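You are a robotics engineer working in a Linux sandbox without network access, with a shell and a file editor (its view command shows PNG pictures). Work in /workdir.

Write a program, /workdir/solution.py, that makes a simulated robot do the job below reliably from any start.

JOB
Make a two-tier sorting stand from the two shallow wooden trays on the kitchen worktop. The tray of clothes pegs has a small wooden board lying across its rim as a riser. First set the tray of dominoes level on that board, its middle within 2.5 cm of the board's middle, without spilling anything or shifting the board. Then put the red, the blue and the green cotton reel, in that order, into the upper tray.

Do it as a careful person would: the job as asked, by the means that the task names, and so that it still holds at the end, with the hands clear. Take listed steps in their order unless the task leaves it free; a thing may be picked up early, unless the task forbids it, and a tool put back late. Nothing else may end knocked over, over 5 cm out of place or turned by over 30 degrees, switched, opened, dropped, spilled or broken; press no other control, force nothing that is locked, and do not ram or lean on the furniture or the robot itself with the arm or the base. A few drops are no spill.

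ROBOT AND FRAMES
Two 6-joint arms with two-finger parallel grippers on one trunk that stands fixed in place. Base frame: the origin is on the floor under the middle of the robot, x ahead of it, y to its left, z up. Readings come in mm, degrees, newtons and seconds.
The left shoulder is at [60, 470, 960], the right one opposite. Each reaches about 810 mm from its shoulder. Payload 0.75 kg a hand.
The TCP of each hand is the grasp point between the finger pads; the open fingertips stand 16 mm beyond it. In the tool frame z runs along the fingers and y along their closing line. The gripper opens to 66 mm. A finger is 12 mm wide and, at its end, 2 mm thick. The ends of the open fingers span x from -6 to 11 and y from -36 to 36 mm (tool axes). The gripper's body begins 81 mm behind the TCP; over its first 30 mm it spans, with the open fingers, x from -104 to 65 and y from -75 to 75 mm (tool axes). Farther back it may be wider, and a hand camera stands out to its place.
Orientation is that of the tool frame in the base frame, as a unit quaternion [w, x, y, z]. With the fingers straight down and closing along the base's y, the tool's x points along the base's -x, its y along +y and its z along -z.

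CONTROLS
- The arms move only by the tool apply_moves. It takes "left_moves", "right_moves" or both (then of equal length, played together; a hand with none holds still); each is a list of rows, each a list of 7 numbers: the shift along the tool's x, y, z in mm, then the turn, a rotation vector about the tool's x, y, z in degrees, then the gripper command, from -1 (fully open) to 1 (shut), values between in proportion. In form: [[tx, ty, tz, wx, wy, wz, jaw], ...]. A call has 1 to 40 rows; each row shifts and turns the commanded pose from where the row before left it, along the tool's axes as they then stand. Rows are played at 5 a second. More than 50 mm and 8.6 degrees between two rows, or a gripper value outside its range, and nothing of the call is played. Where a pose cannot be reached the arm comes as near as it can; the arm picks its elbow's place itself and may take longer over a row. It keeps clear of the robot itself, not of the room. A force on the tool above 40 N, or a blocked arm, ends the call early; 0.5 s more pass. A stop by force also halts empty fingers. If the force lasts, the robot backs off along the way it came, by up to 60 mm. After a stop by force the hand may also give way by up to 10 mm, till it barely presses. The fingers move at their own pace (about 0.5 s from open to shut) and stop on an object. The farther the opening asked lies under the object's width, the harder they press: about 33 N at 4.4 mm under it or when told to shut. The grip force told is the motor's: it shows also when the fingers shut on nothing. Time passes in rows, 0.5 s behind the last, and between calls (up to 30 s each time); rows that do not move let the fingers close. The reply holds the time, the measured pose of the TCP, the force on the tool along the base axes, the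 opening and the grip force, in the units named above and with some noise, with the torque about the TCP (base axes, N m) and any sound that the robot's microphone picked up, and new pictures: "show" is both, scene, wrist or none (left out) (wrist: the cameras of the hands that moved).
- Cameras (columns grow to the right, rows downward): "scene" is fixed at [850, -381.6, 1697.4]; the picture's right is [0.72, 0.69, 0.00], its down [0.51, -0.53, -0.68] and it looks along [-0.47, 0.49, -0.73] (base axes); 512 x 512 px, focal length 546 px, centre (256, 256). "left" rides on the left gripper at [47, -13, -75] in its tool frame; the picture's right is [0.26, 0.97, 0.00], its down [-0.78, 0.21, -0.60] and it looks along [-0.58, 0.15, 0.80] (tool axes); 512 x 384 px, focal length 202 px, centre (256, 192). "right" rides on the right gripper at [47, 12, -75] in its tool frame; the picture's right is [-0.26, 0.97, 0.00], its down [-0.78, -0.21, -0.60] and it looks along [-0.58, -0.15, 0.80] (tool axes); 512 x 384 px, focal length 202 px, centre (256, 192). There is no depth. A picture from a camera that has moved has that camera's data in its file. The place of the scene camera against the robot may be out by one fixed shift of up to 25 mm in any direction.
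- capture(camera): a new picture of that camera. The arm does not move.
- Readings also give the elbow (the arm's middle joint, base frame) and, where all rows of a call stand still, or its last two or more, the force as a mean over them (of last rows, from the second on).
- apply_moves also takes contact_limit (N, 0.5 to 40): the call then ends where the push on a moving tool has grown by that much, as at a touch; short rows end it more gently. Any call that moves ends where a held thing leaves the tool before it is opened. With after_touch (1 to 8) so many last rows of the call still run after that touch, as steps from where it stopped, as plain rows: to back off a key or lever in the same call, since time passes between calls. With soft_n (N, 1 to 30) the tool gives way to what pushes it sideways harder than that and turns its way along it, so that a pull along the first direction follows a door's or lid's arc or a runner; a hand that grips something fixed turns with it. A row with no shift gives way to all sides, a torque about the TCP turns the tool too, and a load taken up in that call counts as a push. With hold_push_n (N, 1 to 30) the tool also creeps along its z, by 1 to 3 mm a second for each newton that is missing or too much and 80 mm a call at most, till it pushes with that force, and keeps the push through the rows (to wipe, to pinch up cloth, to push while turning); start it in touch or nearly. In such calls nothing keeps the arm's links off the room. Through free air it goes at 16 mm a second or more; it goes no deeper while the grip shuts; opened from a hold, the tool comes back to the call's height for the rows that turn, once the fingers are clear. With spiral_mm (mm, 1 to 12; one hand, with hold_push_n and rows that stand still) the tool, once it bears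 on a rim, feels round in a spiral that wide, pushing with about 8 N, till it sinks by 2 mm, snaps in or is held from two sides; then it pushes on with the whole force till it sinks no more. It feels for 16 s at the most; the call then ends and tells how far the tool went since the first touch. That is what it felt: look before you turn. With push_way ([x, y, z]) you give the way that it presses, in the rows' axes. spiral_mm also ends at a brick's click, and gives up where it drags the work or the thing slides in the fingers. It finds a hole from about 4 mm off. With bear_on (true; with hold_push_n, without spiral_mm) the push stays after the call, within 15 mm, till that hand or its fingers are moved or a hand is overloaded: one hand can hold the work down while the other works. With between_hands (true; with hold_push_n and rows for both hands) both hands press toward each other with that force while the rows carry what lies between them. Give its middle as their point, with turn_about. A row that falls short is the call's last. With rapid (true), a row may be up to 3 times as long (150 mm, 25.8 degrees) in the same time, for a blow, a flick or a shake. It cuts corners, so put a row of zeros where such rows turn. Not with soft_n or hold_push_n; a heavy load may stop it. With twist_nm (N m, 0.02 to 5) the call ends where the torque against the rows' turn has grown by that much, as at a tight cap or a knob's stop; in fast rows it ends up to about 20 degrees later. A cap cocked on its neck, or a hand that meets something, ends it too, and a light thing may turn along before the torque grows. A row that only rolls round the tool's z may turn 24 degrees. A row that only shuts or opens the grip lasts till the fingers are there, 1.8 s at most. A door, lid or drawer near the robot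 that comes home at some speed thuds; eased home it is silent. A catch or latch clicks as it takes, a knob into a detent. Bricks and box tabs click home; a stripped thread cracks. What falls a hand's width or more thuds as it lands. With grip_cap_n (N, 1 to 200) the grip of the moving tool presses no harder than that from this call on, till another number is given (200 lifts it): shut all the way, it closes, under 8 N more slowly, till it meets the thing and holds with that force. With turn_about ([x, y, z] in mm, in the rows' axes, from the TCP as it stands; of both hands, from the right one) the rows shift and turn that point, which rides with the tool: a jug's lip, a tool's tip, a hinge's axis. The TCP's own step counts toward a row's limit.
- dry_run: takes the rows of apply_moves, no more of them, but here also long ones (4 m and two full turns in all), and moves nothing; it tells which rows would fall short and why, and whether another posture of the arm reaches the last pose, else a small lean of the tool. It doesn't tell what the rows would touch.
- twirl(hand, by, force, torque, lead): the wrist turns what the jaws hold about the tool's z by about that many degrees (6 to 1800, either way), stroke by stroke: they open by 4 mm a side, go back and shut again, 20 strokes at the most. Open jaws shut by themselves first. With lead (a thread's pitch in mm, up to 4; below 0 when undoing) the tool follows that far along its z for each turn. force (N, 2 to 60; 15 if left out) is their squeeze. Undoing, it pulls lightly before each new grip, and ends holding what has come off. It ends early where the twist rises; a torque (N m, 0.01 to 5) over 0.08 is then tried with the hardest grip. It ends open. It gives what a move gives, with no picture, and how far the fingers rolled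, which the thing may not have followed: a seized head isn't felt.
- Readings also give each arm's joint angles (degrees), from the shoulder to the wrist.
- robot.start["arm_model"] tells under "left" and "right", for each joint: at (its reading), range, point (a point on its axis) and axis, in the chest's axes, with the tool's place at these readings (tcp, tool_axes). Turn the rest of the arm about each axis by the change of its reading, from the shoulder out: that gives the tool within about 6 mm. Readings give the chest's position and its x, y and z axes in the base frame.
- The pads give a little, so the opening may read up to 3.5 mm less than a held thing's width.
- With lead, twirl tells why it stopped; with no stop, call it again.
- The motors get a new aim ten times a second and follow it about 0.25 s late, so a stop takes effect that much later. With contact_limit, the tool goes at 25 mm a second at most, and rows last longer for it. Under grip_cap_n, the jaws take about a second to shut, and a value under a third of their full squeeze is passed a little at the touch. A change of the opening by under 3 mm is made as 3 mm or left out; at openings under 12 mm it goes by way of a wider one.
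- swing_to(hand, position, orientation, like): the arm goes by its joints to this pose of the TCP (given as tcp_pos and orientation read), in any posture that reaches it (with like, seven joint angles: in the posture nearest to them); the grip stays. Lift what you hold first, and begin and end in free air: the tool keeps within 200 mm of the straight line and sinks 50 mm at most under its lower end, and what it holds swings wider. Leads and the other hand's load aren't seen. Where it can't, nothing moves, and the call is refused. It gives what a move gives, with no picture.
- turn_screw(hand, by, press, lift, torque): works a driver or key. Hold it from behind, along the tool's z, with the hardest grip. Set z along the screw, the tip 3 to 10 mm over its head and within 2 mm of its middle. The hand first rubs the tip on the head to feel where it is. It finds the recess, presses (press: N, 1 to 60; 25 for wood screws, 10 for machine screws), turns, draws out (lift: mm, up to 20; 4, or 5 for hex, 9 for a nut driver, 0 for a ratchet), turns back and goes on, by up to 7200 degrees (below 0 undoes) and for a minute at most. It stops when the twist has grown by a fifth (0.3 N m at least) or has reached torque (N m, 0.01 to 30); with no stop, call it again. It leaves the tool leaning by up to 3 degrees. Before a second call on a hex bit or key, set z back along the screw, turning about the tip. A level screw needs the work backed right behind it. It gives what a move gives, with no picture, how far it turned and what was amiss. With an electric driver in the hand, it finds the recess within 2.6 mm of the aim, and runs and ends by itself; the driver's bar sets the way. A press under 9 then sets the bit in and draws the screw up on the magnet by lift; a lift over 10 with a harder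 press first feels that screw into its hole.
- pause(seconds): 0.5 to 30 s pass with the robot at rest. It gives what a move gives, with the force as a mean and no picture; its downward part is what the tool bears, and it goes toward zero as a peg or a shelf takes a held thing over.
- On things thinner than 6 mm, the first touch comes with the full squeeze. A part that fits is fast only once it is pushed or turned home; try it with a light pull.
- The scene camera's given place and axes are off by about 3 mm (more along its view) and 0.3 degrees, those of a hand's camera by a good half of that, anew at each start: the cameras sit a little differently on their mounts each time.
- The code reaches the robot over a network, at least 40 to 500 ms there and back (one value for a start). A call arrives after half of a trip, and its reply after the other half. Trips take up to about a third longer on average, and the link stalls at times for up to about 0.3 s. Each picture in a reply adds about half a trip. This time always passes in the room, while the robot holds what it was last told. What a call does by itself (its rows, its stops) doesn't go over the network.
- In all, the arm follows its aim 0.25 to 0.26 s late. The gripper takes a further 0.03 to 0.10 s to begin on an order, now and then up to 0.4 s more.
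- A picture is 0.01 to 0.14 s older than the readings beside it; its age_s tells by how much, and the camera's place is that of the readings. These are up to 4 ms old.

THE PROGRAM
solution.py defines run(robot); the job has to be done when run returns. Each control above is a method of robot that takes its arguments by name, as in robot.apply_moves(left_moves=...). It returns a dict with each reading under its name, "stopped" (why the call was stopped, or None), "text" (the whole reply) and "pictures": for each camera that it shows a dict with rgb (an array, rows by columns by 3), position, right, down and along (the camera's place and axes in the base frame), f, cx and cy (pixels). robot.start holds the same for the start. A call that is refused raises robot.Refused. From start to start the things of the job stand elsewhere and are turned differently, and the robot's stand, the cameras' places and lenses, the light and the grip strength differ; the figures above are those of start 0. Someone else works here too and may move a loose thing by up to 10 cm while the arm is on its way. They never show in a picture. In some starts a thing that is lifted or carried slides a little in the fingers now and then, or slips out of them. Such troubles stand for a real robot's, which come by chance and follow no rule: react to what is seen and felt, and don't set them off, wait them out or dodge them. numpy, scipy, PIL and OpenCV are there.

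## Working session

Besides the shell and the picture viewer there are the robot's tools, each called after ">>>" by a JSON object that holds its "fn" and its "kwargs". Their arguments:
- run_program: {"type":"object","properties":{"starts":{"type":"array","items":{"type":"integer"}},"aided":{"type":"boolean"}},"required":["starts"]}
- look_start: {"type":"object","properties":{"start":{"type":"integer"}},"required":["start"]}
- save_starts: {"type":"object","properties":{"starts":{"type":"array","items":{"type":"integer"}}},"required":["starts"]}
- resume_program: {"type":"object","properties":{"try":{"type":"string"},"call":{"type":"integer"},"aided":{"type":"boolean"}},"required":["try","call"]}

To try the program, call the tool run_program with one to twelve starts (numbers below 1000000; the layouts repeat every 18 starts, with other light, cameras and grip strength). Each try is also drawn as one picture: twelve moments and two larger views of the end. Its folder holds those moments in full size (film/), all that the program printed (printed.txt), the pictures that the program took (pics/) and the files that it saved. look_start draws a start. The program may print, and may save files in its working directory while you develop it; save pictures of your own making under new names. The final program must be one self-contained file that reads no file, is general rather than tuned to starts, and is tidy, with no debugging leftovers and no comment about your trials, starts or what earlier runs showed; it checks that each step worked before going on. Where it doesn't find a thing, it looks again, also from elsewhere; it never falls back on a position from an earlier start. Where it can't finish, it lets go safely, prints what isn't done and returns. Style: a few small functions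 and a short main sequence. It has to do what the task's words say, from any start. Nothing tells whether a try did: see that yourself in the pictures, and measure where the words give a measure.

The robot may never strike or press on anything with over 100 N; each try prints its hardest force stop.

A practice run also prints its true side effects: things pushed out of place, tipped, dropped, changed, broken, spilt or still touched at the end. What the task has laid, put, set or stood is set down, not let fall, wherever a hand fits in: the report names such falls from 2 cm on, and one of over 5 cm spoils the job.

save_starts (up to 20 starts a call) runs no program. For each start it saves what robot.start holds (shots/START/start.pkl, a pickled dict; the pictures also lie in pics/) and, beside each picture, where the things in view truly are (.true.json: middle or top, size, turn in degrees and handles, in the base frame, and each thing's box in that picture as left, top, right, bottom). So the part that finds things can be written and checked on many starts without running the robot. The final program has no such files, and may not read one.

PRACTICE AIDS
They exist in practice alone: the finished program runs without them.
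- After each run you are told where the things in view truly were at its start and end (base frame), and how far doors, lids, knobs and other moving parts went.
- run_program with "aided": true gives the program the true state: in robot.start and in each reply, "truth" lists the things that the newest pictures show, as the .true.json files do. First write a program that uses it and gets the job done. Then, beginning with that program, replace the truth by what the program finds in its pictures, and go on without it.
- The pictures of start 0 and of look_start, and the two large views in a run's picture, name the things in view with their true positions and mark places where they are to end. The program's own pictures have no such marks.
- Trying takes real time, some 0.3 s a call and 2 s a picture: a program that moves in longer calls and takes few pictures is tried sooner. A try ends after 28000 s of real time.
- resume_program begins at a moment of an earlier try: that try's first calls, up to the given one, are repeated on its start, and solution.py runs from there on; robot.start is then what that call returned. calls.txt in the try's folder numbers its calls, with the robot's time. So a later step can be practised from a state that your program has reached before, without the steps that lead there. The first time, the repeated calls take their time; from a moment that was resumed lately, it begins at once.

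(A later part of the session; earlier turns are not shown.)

>>> {"fn": "run_program", "kwargs": {"starts": [2012,2013,2014,2015,2016,2017,2018,2019,2020,2021,2022,2023]}}

```text
start 2012: the program ran to its end; ended at 173 s after 122 calls; force stops 0; side effects: none; picture: runs/027_start2012/film.png
truly, at the start (base frame, mm): domino box middle [333.0, 315.0, 935.0], turned -90.0 degrees; bare bread board middle [370.0, -30.0, 973.0], turned -90.0 degrees; cotton reel middle [457.0, -315.0, 924.0], turned -54.0 degrees; cotton reel middle [353.0, -294.0, 924.0], turned 163.0 degrees; cotton reel middle [301.0, -284.0, 924.0], turned -166.0 degrees; clothes peg middle [292.0, 12.0, 916.0], turned -85.0 degrees; clothes peg middle [264.0, 12.0, 916.0], turned -95.0 degrees; clothes peg middle [319.0, 13.0, 916.0], turned -96.0 degrees; peg box middle [370.0, -30.0, 935.0], turned -90.0 degrees; clothes peg middle [264.0, -73.0, 916.0], turned -86.0 degrees; clothes peg middle [290.0, -75.0, 916.0], turned -86.0 degrees; clothes peg middle [319.0, -75.0, 916.0], turned -94.0 degrees; clothes peg middle [434.0, 13.0, 916.0], turned -92.0 degrees; 1-4 domino middle [276.0, 259.0, 914.0], turned -90.0 degrees; 2-5 domino middle [312.0, 258.0, 914.0], turned -90.0 degrees; 0-4 domino middle [242.0, 260.0, 914.0], turned -90.0 degrees
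truly, at the end (base frame, mm): domino box middle [369.0, -31.0, 1011.0], turned -91.0 degrees; bare bread board middle [370.0, -30.0, 973.0], turned -90.0 degrees; cotton reel middle [385.0, 11.0, 1013.0], turned -12.0 degrees; cotton reel middle [391.0, -45.0, 1013.0], turned -153.0 degrees; cotton reel middle [321.0, 5.0, 1013.0], turned -143.0 degrees; batter jug middle [578.0, 672.0, 965.0], turned 20.0 degrees; mug middle [571.0, -423.0, 948.0], turned -170.0 degrees; water jug middle [586.0, 404.0, 985.0], turned -10.0 degrees; enamel bowl middle [635.0, -660.0, 945.0], turned 180.0 degrees
truly, parts that move: kitchen scale tare button slides from 0 (shut) to 2 (open) mm: -0 at the start, -0 to -0 on the way, -0 at the end
Done.

start 2013: the program ran to its end; ended at 214 s after 137 calls; force stops 0; side effects: none; picture: runs/027_start2013/film.png
truly, at the start (base frame, mm): domino box middle [396.0, 251.0, 935.0], turned -90.0 degrees; bare bread board middle [420.0, 20.0, 973.0], turned -90.0 degrees; cotton reel middle [548.0, -130.0, 924.0], turned -169.0 degrees; cotton reel middle [473.0, -277.0, 924.0], turned -113.0 degrees; cotton reel middle [377.0, -290.0, 924.0], turned -130.0 degrees; clothes peg middle [314.0, 62.0, 916.0], turned -95.0 degrees; clothes peg middle [342.0, 62.0, 916.0], turned -85.0 degrees; clothes peg middle [369.0, 63.0, 916.0], turned -96.0 degrees; 0-4 domino middle [305.0, 196.0, 914.0], turned -90.0 degrees; clothes peg middle [314.0, -23.0, 916.0], turned -86.0 degrees; 1-4 domino middle [339.0, 195.0, 914.0], turned -90.0 degrees; clothes peg middle [340.0, -25.0, 916.0], turned -86.0 degrees; clothes peg middle [369.0, -25.0, 916.0], turned -94.0 degrees; 2-5 domino middle [375.0, 194.0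, 914.0], turned -90.0 degrees; peg box middle [420.0, 20.0, 935.0], turned -90.0 degrees; 0-2 domino middle [305.0, 252.0, 914.0], turned -90.0 degrees
truly, at the end (base frame, mm): domino box middle [419.0, 21.0, 1011.0], turned -91.0 degrees; bare bread board middle [420.0, 20.0, 973.0], turned -90.0 degrees; cotton reel middle [379.0, 0.0, 1013.0], turned 172.0 degrees; cotton reel middle [426.0, 31.0, 1013.0], turned -86.0 degrees; cotton reel middle [431.0, -24.0, 1013.0], turned -81.0 degrees
truly, parts that move: kitchen scale tare button slides from 0 (shut) to 2 (open) mm: -0 at the start, -0 to -0 on the way, -0 at the end; Cumin drawer slides from 0 (shut) to 101 (open) mm: 0 at the start, 0 to 0 on the way, 0 at the end
Done.

start 2014: the program ran to its end; ended at 219 s after 149 calls; force stops 0; side effects: none; picture: runs/027_start2014/film.png
truly, at the start (base frame, mm): domino box middle [401.0, 185.0, 935.0], turned -90.0 degrees; bare bread board middle [370.0, -30.0, 973.0], turned -90.0 degrees; cotton reel middle [416.0, -211.0, 924.0], turned -146.0 degrees; cotton reel middle [342.0, -255.0, 924.0], turned -48.0 degrees; cotton reel middle [374.0, -330.0, 924.0], turned 109.0 degrees; clothes peg middle [290.0, -75.0, 916.0], turned -86.0 degrees; clothes peg middle [264.0, -73.0, 916.0], turned -86.0 degrees; peg box middle [370.0, -30.0, 935.0], turned -90.0 degrees; clothes peg middle [430.0, -72.0, 916.0], turned -94.0 degrees; clothes peg middle [462.0, -71.0, 916.0], turned -88.0 degrees; clothes peg middle [292.0, 12.0, 916.0], turned -85.0 degrees; clothes peg middle [264.0, 12.0, 916.0], turned -95.0 degrees; 0-0 domino middle [310.0, 240.0, 914.0], turned -90.0 degrees; 0-6 domino middle [346.0, 241.0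, 914.0], turned -90.0 degrees; 1-6 domino middle [381.0, 241.0, 914.0], turned -90.0 degrees; clothes peg middle [434.0, 13.0, 916.0], turned -92.0 degrees
truly, at the end (base frame, mm): domino box middle [369.0, -32.0, 1011.0], turned -92.0 degrees; bare bread board middle [370.0, -30.0, 973.0], turned -90.0 degrees; cotton reel middle [388.0, 11.0, 1013.0], turned -126.0 degrees; cotton reel middle [386.0, -48.0, 1013.0], turned -30.0 degrees; cotton reel middle [333.0, 3.0, 1013.0], turned 116.0 degrees; batter jug middle [578.0, 672.0, 965.0], turned 20.0 degrees; water jug middle [587.0, 404.0, 985.0], turned -10.0 degrees; enamel bowl middle [635.0, -660.0, 945.0], turned 180.0 degrees
truly, parts that move: kitchen scale tare button slides from 0 (shut) to 2 (open) mm: -0 at the start, -0 to -0 on the way, -0 at the end
Done.

start 2015: the program ran to its end; ended at 272 s after 205 calls; force stops 2, the hardest at 40 N; side effects: none; picture: runs/027_start2015/film.png
truly, at the start (base frame, mm): domino box middle [510.0, 268.0, 935.0], turned -90.0 degrees; bare bread board middle [370.0, 20.0, 973.0], turned -90.0 degrees; cotton reel middle [394.0, -253.0, 924.0], turned 140.0 degrees; cotton reel middle [396.0, -308.0, 924.0], turned 22.0 degrees; cotton reel middle [353.0, -174.0, 924.0], turned -47.0 degrees; clothes peg middle [264.0, -23.0, 916.0], turned -86.0 degrees; clothes peg middle [290.0, -25.0, 916.0], turned -86.0 degrees; clothes peg middle [319.0, -25.0, 916.0], turned -94.0 degrees; peg box middle [370.0, 20.0, 935.0], turned -90.0 degrees; clothes peg middle [264.0, 62.0, 916.0], turned -95.0 degrees; clothes peg middle [292.0, 62.0, 916.0], turned -85.0 degrees; clothes peg middle [430.0, -21.0, 916.0], turned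 -94.0 degrees; clothes peg middle [319.0, 63.0, 916.0], turned -96.0 degrees; clothes peg middle [462.0, -21.0, 916.0], turned -88.0 degrees; clothes peg middle [434.0, 63.0, 916.0], turned -92.0 degrees; clothes peg middle [462.0, 62.0, 916.0], turned -85.0 degrees
truly, at the end (base frame, mm): domino box middle [370.0, 21.0, 1011.0], turned -90.0 degrees; bare bread board middle [372.0, 26.0, 973.0], turned -90.0 degrees; cotton reel middle [339.0, 24.0, 1013.0], turned 113.0 degrees; cotton reel middle [381.0, -10.0, 1013.0], turned 86.0 degrees; cotton reel middle [395.0, 70.0, 1001.0], turned -8.0 degrees; water jug middle [586.0, 454.0, 985.0], turned -10.0 degrees; batter jug middle [578.0, 722.0, 965.0], turned 20.0 degrees; mug middle [571.0, -373.0, 948.0], turned -170.0 degrees; enamel bowl middle [635.0, -610.0, 945.0], turned 180.0 degrees
truly, parts that move: kitchen scale tare button slides from 0 (shut) to 2 (open) mm: -0 at the start, -0 to -0 on the way, -0 at the end
Done.

start 2016: the program ran to its end; ended at 184 s after 134 calls; force stops 0; side effects: none; picture: runs/027_start2016/film.png
truly, at the start (base frame, mm): domino box middle [542.0, 239.0, 935.0], turned -90.0 degrees; bare bread board middle [520.0, 20.0, 973.0], turned -90.0 degrees; cotton reel middle [558.0, -225.0, 924.0], turned -59.0 degrees; cotton reel middle [467.0, -213.0, 924.0], turned 51.0 degrees; cotton reel middle [623.0, -176.0, 924.0], turned -45.0 degrees; clothes peg middle [414.0, 62.0, 916.0], turned -95.0 degrees; clothes peg middle [442.0, 62.0, 916.0], turned -85.0 degrees; clothes peg middle [414.0, -23.0, 916.0], turned -86.0 degrees; clothes peg middle [469.0, 63.0, 916.0], turned -96.0 degrees; clothes peg middle [440.0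, -25.0, 916.0], turned -86.0 degrees; 0-4 domino middle [451.0, 184.0, 914.0], turned -90.0 degrees; clothes peg middle [469.0, -25.0, 916.0], turned -94.0 degrees; clothes peg middle [497.0, 65.0, 916.0], turned -96.0 degrees; 1-4 domino middle [485.0, 183.0, 914.0], turned -90.0 degrees; 0-2 domino middle [451.0, 240.0, 914.0], turned -90.0 degrees; peg box middle [520.0, 20.0, 935.0], turned -90.0 degrees
truly, at the end (base frame, mm): domino box middle [516.0, 20.0, 1011.0], turned -91.0 degrees; bare bread board middle [520.0, 20.0, 973.0], turned -90.0 degrees; cotton reel middle [528.0, 7.0, 1013.0], turned -31.0 degrees; cotton reel middle [464.0, -10.0, 1013.0], turned 108.0 degrees; cotton reel middle [461.0, 36.0, 1013.0], turned 8.0 degrees
truly, parts that move: kitchen scale tare button slides from 0 (shut) to 2 (open) mm: -0 at the start, -0 to -0 on the way, -0 at the end; Pepper drawer slides from 0 (shut) to 101 (open) mm: 0 at the start, 0 to 0 on the way, 0 at the end
Done.

start 2017: the program ran to its end; ended at 194 s after 124 calls; force stops 0; side effects: none; picture: runs/027_start2017/film.png
truly, at the start (base frame, mm): domino box middle [410.0, 255.0, 935.0], turned -90.0 degrees; bare bread board middle [370.0, 20.0, 973.0], turned -90.0 degrees; cotton reel middle [458.0, -181.0, 924.0], turned 116.0 degrees; cotton reel middle [359.0, -334.0, 924.0], turned 151.0 degrees; cotton reel middle [328.0, -262.0, 924.0], turned -168.0 degrees; clothes peg middle [292.0, 62.0, 916.0], turned -85.0 degrees; clothes peg middle [264.0, 62.0, 916.0], turned -95.0 degrees; clothes peg middle [319.0, 63.0, 916.0], turned -96.0 degrees; peg box middle [370.0, 20.0, 935.0], turned -90.0 degrees; clothes peg middle [264.0,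 -23.0, 916.0], turned -86.0 degrees; clothes peg middle [290.0, -25.0, 916.0], turned -86.0 degrees; 0-4 domino middle [319.0, 200.0, 914.0], turned -90.0 degrees; clothes peg middle [319.0, -25.0, 916.0], turned -94.0 degrees; clothes peg middle [403.0, 65.0, 916.0], turned -92.0 degrees; 1-4 domino middle [353.0, 199.0, 914.0], turned -90.0 degrees; 2-5 domino middle [389.0, 198.0, 914.0], turned -90.0 degrees
truly, at the end (base frame, mm): domino box middle [369.0, 19.0, 1011.0], turned -92.0 degrees; bare bread board middle [370.0, 20.0, 973.0], turned -90.0 degrees; cotton reel middle [383.0, 8.0, 1013.0], turned 125.0 degrees; cotton reel middle [313.0, 30.0, 1013.0], turned -161.0 degrees; cotton reel middle [311.0, -24.0, 1013.0], turned -111.0 degrees; water jug middle [586.0, 454.0, 985.0], turned -10.0 degrees; batter jug middle [578.0, 722.0, 965.0], turned 20.0 degrees; enamel bowl middle [635.0, -610.0, 945.0], turned 180.0 degrees
truly, parts that move: kitchen scale tare button slides from 0 (shut) to 2 (open) mm: -0 at the start, -0 to -0 on the way, -0 at the end; Cumin drawer slides from 0 (shut) to 101 (open) mm: 0 at the start, 0 to 0 on the way, 0 at the end; Pepper drawer slides from 0 (shut) to 101 (open) mm: 0 at the start, 0 to 0 on the way, 0 at the end
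Done.

start 2018: the program ran to its end; ended at 181 s after 129 calls; force stops 0; side effects: stirring spoon was pushed out of place; picture: runs/027_start2018/film.png
truly, at the start (base frame, mm): domino box middle [351.0, 332.0, 935.0], turned -90.0 degrees; bare bread board middle [370.0, -30.0, 973.0], turned -90.0 degrees; cotton reel middle [354.0, -253.0, 924.0], turned 77.0 degrees; cotton reel middle [436.0, -293.0, 924.0], turned 167.0 degrees; cotton reel middle [365.0, -175.0, 924.0], turned -49.0 degrees; clothes peg middle [264.0, -73.0, 916.0], turned -86.0 degrees; clothes peg middle [290.0, -75.0, 916.0], turned -86.0 degrees; clothes peg middle [319.0, -75.0, 916.0], turned -94.0 degrees; clothes peg middle [264.0, 12.0, 916.0], turned -95.0 degrees; clothes peg middle [292.0, 12.0, 916.0], turned -85.0 degrees; clothes peg middle [319.0, 13.0, 916.0], turned -96.0 degrees; peg box middle [370.0, -30.0, 935.0], turned -90.0 degrees; clothes peg middle [430.0, -72.0, 916.0], turned -94.0 degrees; 0-4 domino middle [260.0, 277.0, 914.0], turned -90.0 degrees; 1-4 domino middle [294.0, 276.0, 914.0], turned -90.0 degrees; 2-5 domino middle [330.0, 275.0, 914.0], turned -90.0 degrees
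truly, at the end (base frame, mm): domino box middle [369.0, -32.0, 1011.0], turned -91.0 degrees; bare bread board middle [370.0, -30.0, 973.0], turned -90.0 degrees; cotton reel middle [385.0, 19.0, 1013.0], turned 93.0 degrees; cotton reel middle [425.0, -45.0, 1008.0], turned 143.0 degrees; cotton reel middle [351.0, -25.0, 1013.0], turned -53.0 degrees; batter jug middle [578.0, 672.0, 965.0], turned 20.0 degrees; water jug middle [587.0, 404.0, 985.0], turned -10.0 degrees; enamel bowl middle [635.0, -660.0, 945.0], turned 180.0 degrees
truly, parts that move: kitchen scale tare button slides from 0 (shut) to 2 (open) mm: -0 at the start, -0 to -0 on the way, -0 at the end
Done.

start 2019: the program ran to its end; ended at 178 s after 114 calls; force stops 0; side effects: none; picture: runs/027_start2019/film.png
truly, at the start (base frame, mm): domino box middle [356.0, 290.0, 935.0], turned -90.0 degrees; bare bread board middle [370.0, -30.0, 973.0], turned -90.0 degrees; cotton reel middle [421.0, -305.0, 924.0], turned 73.0 degrees; cotton reel middle [408.0, -217.0, 924.0], turned 57.0 degrees; cotton reel middle [340.0, -236.0, 924.0], turned 65.0 degrees; clothes peg middle [264.0, -73.0, 916.0], turned -86.0 degrees; clothes peg middle [290.0, -75.0, 916.0], turned -86.0 degrees; clothes peg middle [319.0, -75.0, 916.0], turned -94.0 degrees; clothes peg middle [264.0, 12.0, 916.0], turned -95.0 degrees; clothes peg middle [292.0, 12.0, 916.0], turned -85.0 degrees; clothes peg middle [319.0, 13.0, 916.0], turned -96.0 degrees; peg box middle [370.0, -30.0, 935.0], turned -90.0 degrees; 0-4 domino middle [265.0, 235.0, 914.0], turned -90.0 degrees; 1-4 domino middle [299.0, 234.0, 914.0], turned -90.0 degrees; 2-5 domino middle [335.0, 233.0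, 914.0], turned -90.0 degrees; 4-4 domino middle [371.0, 234.0, 914.0], turned -90.0 degrees
truly, at the end (base frame, mm): domino box middle [368.0, -32.0, 1011.0], turned -92.0 degrees; bare bread board middle [370.0, -30.0, 973.0], turned -90.0 degrees; cotton reel middle [386.0, 20.0, 1013.0], turned 105.0 degrees; cotton reel middle [418.0, -37.0, 1013.0], turned 73.0 degrees; cotton reel middle [349.0, -23.0, 1013.0], turned 81.0 degrees; batter jug middle [578.0, 672.0, 965.0], turned 20.0 degrees; mug middle [571.0, -424.0, 948.0], turned -170.0 degrees; water jug middle [587.0, 404.0, 985.0], turned -10.0 degrees; enamel bowl middle [635.0, -660.0, 945.0], turned 180.0 degrees
truly, parts that move: kitchen scale tare button slides from 0 (shut) to 2 (open) mm: -0 at the start, -0 to -0 on the way, -0 at the end
Done.

start 2020: the program ran to its end; ended at 175 s after 112 calls; force stops 0; side effects: none; picture: runs/027_start2020/film.png
truly, at the start (base frame, mm): domino box middle [359.0, 340.0, 935.0], turned -90.0 degrees; bare bread board middle [370.0, -30.0, 973.0], turned -90.0 degrees; cotton reel middle [501.0, -182.0, 924.0], turned -32.0 degrees; cotton reel middle [328.0, -357.0, 924.0], turned 62.0 degrees; cotton reel middle [336.0, -197.0, 924.0], turned -93.0 degrees; clothes peg middle [264.0, -73.0, 916.0], turned -86.0 degrees; clothes peg middle [290.0, -75.0, 916.0], turned -86.0 degrees; clothes peg middle [319.0, -75.0, 916.0], turned -94.0 degrees; clothes peg middle [264.0, 12.0, 916.0], turned -95.0 degrees; clothes peg middle [292.0, 12.0, 916.0], turned -85.0 degrees; clothes peg middle [319.0, 13.0, 916.0], turned -96.0 degrees; peg box middle [370.0, -30.0, 935.0], turned -90.0 degrees; 0-4 domino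 middle [268.0, 285.0, 914.0], turned -90.0 degrees; 1-4 domino middle [302.0, 284.0, 914.0], turned -90.0 degrees; 2-5 domino middle [338.0, 283.0, 914.0], turned -90.0 degrees; clothes peg middle [430.0, -71.0, 916.0], turned -94.0 degrees
truly, at the end (base frame, mm): domino box middle [369.0, -31.0, 1011.0], turned -91.0 degrees; bare bread board middle [370.0, -30.0, 973.0], turned -90.0 degrees; cotton reel middle [392.0, 23.0, 1013.0], turned -36.0 degrees; cotton reel middle [421.0, -34.0, 1013.0], turned 92.0 degrees; cotton reel middle [328.0, 13.0, 1013.0], turned -78.0 degrees; batter jug middle [578.0, 672.0, 965.0], turned 20.0 degrees; mug middle [571.0, -423.0, 948.0], turned -170.0 degrees; water jug middle [586.0, 404.0, 985.0], turned -10.0 degrees; enamel bowl middle [635.0, -660.0, 945.0], turned 180.0 degrees
truly, parts that move: kitchen scale tare button slides from 0 (shut) to 2 (open) mm: -0 at the start, -0 to -0 on the way, -0 at the end
Done.

start 2021: the program ran to its end; ended at 171 s after 116 calls; force stops 0; side effects: none; picture: runs/027_start2021/film.png
truly, at the start (base frame, mm): domino box middle [336.0, 312.0, 935.0], turned -90.0 degrees; bare bread board middle [370.0, -80.0, 973.0], turned -90.0 degrees; cotton reel middle [388.0, -351.0, 924.0], turned -166.0 degrees; cotton reel middle [462.0, -220.0, 924.0], turned -25.0 degrees; cotton reel middle [400.0, -268.0, 924.0], turned -72.0 degrees; clothes peg middle [264.0, -123.0, 916.0], turned -86.0 degrees; clothes peg middle [290.0, -125.0, 916.0], turned -86.0 degrees; clothes peg middle [319.0, -125.0, 916.0], turned -94.0 degrees; clothes peg middle [264.0, -38.0, 916.0], turned -95.0 degrees; clothes peg middle [292.0, -38.0, 916.0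], turned -85.0 degrees; peg box middle [370.0, -80.0, 935.0], turned -90.0 degrees; clothes peg middle [319.0, -37.0, 916.0], turned -96.0 degrees; 1-6 domino middle [315.0, 368.0, 914.0], turned -90.0 degrees; 0-6 domino middle [281.0, 368.0, 914.0], turned -90.0 degrees; 3-3 domino middle [351.0, 367.0, 914.0], turned -90.0 degrees; 0-0 domino middle [245.0, 367.0, 914.0], turned -90.0 degrees
truly, at the end (base frame, mm): domino box middle [370.0, -80.0, 1011.0], turned -91.0 degrees; bare bread board middle [370.0, -80.0, 973.0], turned -90.0 degrees; cotton reel middle [417.0, -30.0, 1013.0], turned -124.0 degrees; cotton reel middle [349.0, -27.0, 1013.0], turned -38.0 degrees; cotton reel middle [388.0, -82.0, 1013.0], turned -55.0 degrees; batter jug middle [578.0, 622.0, 965.0], turned 20.0 degrees; mug middle [571.0, -473.0, 948.0], turned -170.0 degrees; teaspoon middle [560.0, -350.0, 909.0], turned -170.0 degrees; water jug middle [586.0, 354.0, 985.0], turned -10.0 degrees
truly, parts that move: kitchen scale tare button slides from 0 (shut) to 2 (open) mm: -0 at the start, -0 to -0 on the way, -0 at the end
Done.

start 2022: the program ran to its end; ended at 192 s after 124 calls; force stops 0; side effects: none; picture: runs/027_start2022/film.png
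truly, at the start (base frame, mm): domino box middle [358.0, 264.0, 935.0], turned -90.0 degrees; bare bread board middle [370.0, 20.0, 973.0], turned -90.0 degrees; cotton reel middle [453.0, -271.0, 924.0], turned -175.0 degrees; cotton reel middle [491.0, -119.0, 924.0], turned -29.0 degrees; cotton reel middle [260.0, -185.0, 924.0], turned -29.0 degrees; clothes peg middle [264.0, 62.0, 916.0], turned -95.0 degrees; clothes peg middle [292.0, 62.0, 916.0], turned -85.0 degrees; clothes peg middle [290.0, -25.0, 916.0], turned -86.0 degrees; clothes peg middle [264.0, -23.0, 916.0], turned -86.0 degrees; clothes peg middle [319.0, -25.0, 916.0], turned -94.0 degrees; clothes peg middle [319.0, 63.0, 916.0], turned -96.0 degrees; 0-4 domino middle [267.0, 209.0, 914.0], turned -90.0 degrees; 1-4 domino middle [301.0, 208.0, 914.0], turned -90.0 degrees; 2-5 domino middle [337.0, 207.0, 914.0], turned -90.0 degrees; peg box middle [370.0, 20.0, 935.0], turned -90.0 degrees; 4-4 domino middle [373.0, 208.0, 914.0], turned -90.0 degrees
truly, at the end (base frame, mm): domino box middle [369.0, 22.0, 1011.0], turned -91.0 degrees; bare bread board middle [370.0, 20.0, 973.0], turned -90.0 degrees; cotton reel middle [384.0, 24.0, 1013.0], turned -158.0 degrees; cotton reel middle [327.0, 72.0, 1013.0], turned -37.0 degrees; cotton reel middle [348.0, 1.0, 1013.0], turned -27.0 degrees; water jug middle [587.0, 454.0, 985.0], turned -10.0 degrees; batter jug middle [578.0, 722.0, 965.0], turned 20.0 degrees; enamel bowl middle [635.0, -610.0, 945.0], turned 180.0 degrees; mug middle [571.0, -374.0, 948.0], turned -170.0 degrees
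truly, parts that move: kitchen scale tare button slides from 0 (shut) to 2 (open) mm: -0 at the start, -0 to -0 on the way, -0 at the end
Done.

start 2023: the program ran to its end; ended at 229 s after 155 calls; force stops 0; side effects: none; picture: runs/027_start2023/film.png
truly, at the start (base frame, mm): domino box middle [349.0, 184.0, 935.0], turned -90.0 degrees; bare bread board middle [370.0, -30.0, 973.0], turned -90.0 degrees; cotton reel middle [409.0, -175.0, 924.0], turned 168.0 degrees; cotton reel middle [332.0, -273.0, 924.0], turned 76.0 degrees; cotton reel middle [463.0, -193.0, 924.0], turned 107.0 degrees; clothes peg middle [290.0, -75.0, 916.0], turned -86.0 degrees; clothes peg middle [264.0, -73.0, 916.0], turned -86.0 degrees; clothes peg middle [403.0, -70.0, 916.0], turned -93.0 degrees; peg box middle [370.0, -30.0, 935.0], turned -90.0 degrees; clothes peg middle [430.0, -72.0, 916.0], turned -94.0 degrees; clothes peg middle [462.0, -71.0, 916.0], turned -88.0 degrees; clothes peg middle [292.0, 12.0, 916.0], turned -85.0 degrees; clothes peg middle [264.0, 12.0, 916.0], turned -95.0 degrees; clothes peg middle [403.0, 15.0, 916.0], turned -92.0 degrees; clothes peg middle [434.0, 13.0, 916.0], turned -92.0 degrees; 0-6 domino middle [294.0, 240.0, 914.0], turned -90.0 degrees
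truly, at the end (base frame, mm): domino box middle [368.0, -32.0, 1011.0], turned -92.0 degrees; bare bread board middle [370.0, -30.0, 973.0], turned -90.0 degrees; cotton reel middle [416.0, 16.0, 1013.0], turned -172.0 degrees; cotton reel middle [352.0, 19.0, 1013.0], turned 59.0 degrees; cotton reel middle [415.0, -42.0, 1013.0], turned 105.0 degrees; batter jug middle [578.0, 672.0, 965.0], turned 20.0 degrees; mug middle [571.0, -424.0, 948.0], turned -170.0 degrees; water jug middle [587.0, 404.0, 985.0], turned -10.0 degrees; enamel bowl middle [635.0, -660.0, 945.0], turned 180.0 degrees
truly, parts that move: kitchen scale tare button slides from 0 (shut) to 2 (open) mm: -0 at the start, -0 to -0 on the way, -0 at the end
Done.
```

```bash
cd /workdir; ls runs | tail -30; ls runs/027_start2018; cat runs/027_start2018/printed.txt; wc -l src/*.py
```

```text
023_start112
023_start117
024_start112
024_start124
025_start2000
025_start2001
025_start2002
025_start2003
025_start2004
025_start2005
025_start2006
025_start2007
025_start2008
025_start2009
025_start2010
025_start2011
026_start2006
026_start2008
027_start2012
027_start2013
027_start2014
027_start2015
027_start2016
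027_start2017
027_start2018
027_start2019
027_start2020
027_start2021
027_start2022
027_start2023
calls.txt
film
film.png
pics
printed.txt
solution.py
Done.
  126 src/a_geometry.py
  158 src/b_vision.py
   80 src/c_reels.py
  153 src/d_arm.py
  288 src/e_tray.py
  255 src/f_place.py
   39 src/z_main.py
 1099 total
```

View /workdir/runs/027_start2018/film.png

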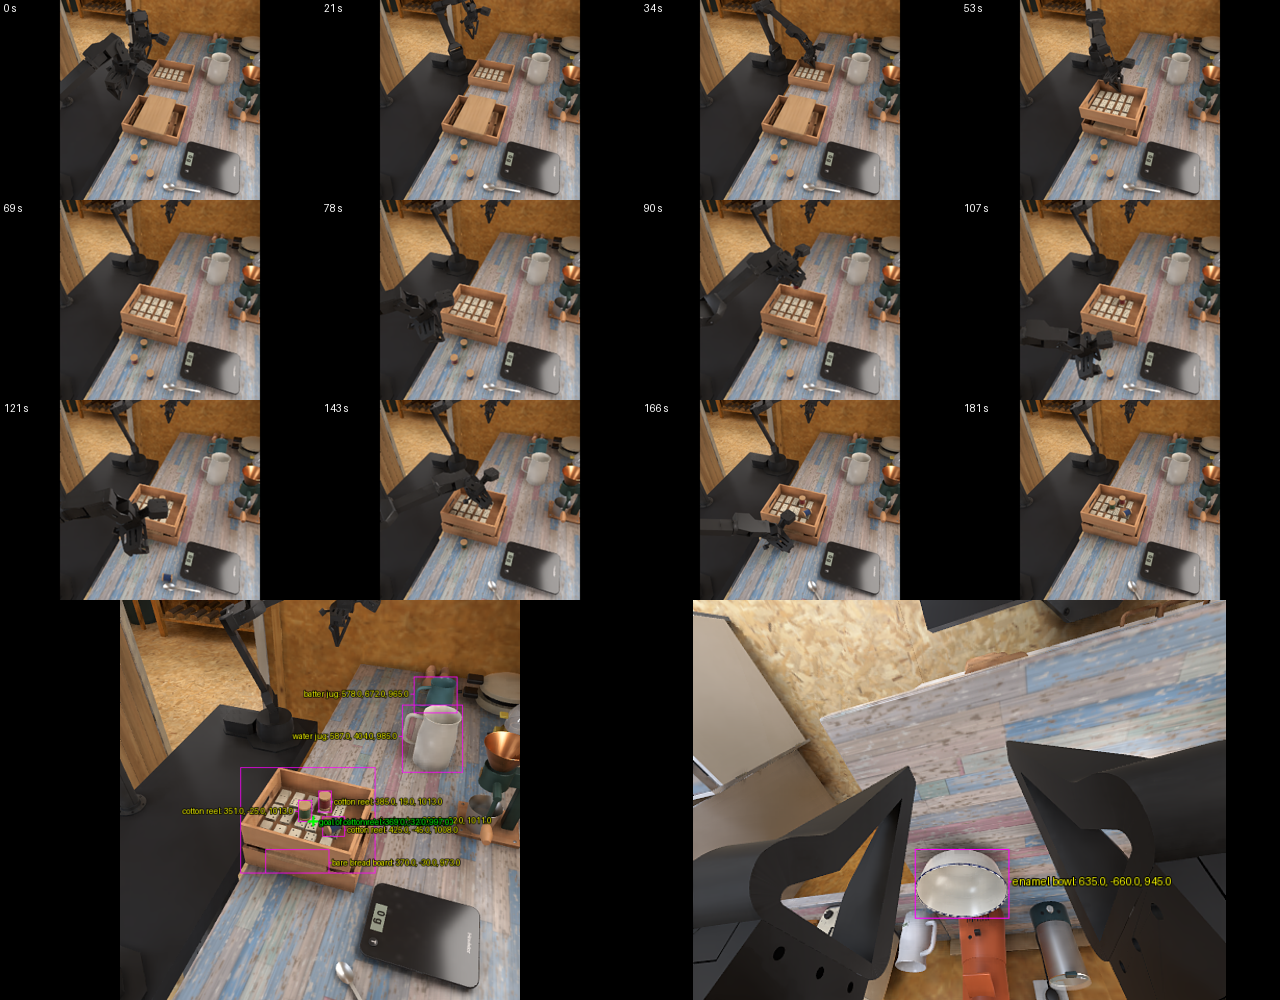

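```bash
cd /workdir; cat runs/027_start2018/calls.txt | cut -c1-200 | sed -n 55,140p; ls runs/027_start2018/pics | grep png | tr '\n' ' '; cat t41.py
```

```text
55 87.9 s apply_moves
56 90.3 s apply_moves
57 91.2 s apply_moves
58 91.3 s capture
59 93.3 s apply_moves
60 94.9 s apply_moves
61 96.0 s apply_moves
62 98.6 s apply_moves
63 100.4 s apply_moves
64 101.4 s apply_moves
65 101.4 s capture
66 104.8 s apply_moves
67 105.7 s apply_moves
68 107.1 s apply_moves
69 108.1 s apply_moves
70 108.2 s capture
71 110.3 s apply_moves
72 111.2 s apply_moves
73 111.3 s capture
74 113.7 s apply_moves
75 115.0 s apply_moves
76 115.1 s capture
77 118.1 s apply_moves
78 119.5 s apply_moves
79 121.2 s apply_moves
80 121.3 s capture
81 123.2 s swing_to
82 123.2 s capture
83 127.0 s apply_moves
84 128.3 s apply_moves
85 128.4 s capture
86 130.4 s apply_moves
87 130.4 s capture
88 132.6 s apply_moves
89 133.6 s apply_moves
90 135.0 s apply_moves
91 135.0 s capture
92 137.7 s apply_moves
93 140.1 s apply_moves
94 141.0 s apply_moves
95 141.2 s capture
96 143.0 s apply_moves
97 144.6 s apply_moves
98 145.7 s apply_moves
99 147.8 s apply_moves
100 149.6 s apply_moves
101 150.6 s apply_moves
102 150.7 s capture
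103 152.7 s apply_moves
104 153.7 s apply_moves
105 155.1 s apply_moves
106 156.1 s apply_moves
107 156.2 s capture
108 157.8 s apply_moves
109 158.8 s apply_moves
110 159.8 s apply_moves
111 159.8 s capture
112 161.7 s apply_moves
113 162.7 s apply_moves
114 164.1 s apply_moves
115 165.0 s apply_moves
116 166.0 s apply_moves
117 166.1 s capture
118 168.5 s apply_moves
119 170.2 s apply_moves
120 171.2 s apply_moves
121 171.3 s capture
122 173.1 s apply_moves
123 174.5 s apply_moves
124 175.4 s apply_moves
125 176.9 s apply_moves
126 178.7 s apply_moves
127 178.7 s capture
128 181.2 s swing_to
129 181.3 s capture
000_left.png 000_right.png 000_scene.png 003_scene.png 006_scene.png 007_left.png 010_scene.png 012_scene.png 017_scene.png 018_left.png 020_left.png 022_left.png 023_scene.png 025_left.png 027_left.png 028_scene.png 031_left.png 032_scene.png 048_scene.png 049_scene.png 051_right.png 055_right.png 057_right.png 061_scene.png 066_right.png 075_right.png 081_right.png 084_right.png 088_scene.png 093_right.png 095_scene.png 098_right.png 101_right.png 105_scene.png 109_right.png 118_right.png 123_right.png 128_right.png 134_scene.png 138_right.png 145_right.png 147_scene.png import sys,os,builtins
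builtins.trace=lambda *a:None
from dev import *
d=sys.argv[1]
ns=[int(f[:3]) for f in sorted(os.listdir(d+'/pics')) if f.endswith('scene.png')][1:]
v=View(load_pic(d,ns[0],'scene')); base=search(v,BASE_SHAPE)[0]; tray=search(v,TRAY_SHAPE,[(BASE_SHAPE,base)])[0]
ims=[]
for n in ns:
    v=View(load_pic(d,n,'scene'))
    fits=[refind(v,TRAY_SHAPE,g,[(BASE_SHAPE,base)]) for g in (pose([*tray[:2,3],base[2,3]],turn(z=yaw_of(tray))),moved(base,RISER_TOP*UP))]
    f=best_fit(fits); print(n,f[0][:3,3]-base[:3,3],turn_of(f[0][:3,:3]),'%.2f'%f[1],f[2])
    c=v.project(base[:3,3]+[0,int(sys.argv[2]),80]).astype(int); im=v.rgb.astype(np.uint8)[max(c[1]-130,0):c[1]+130,max(c[0]-130,0):c[0]+130].copy(); cv2.putText(im,str(n),(3,15),0,0.6,(255,255,0),2); ims.append(im)
mont(ims,6,'dbg/sc%s.png'%d[-4:])
```

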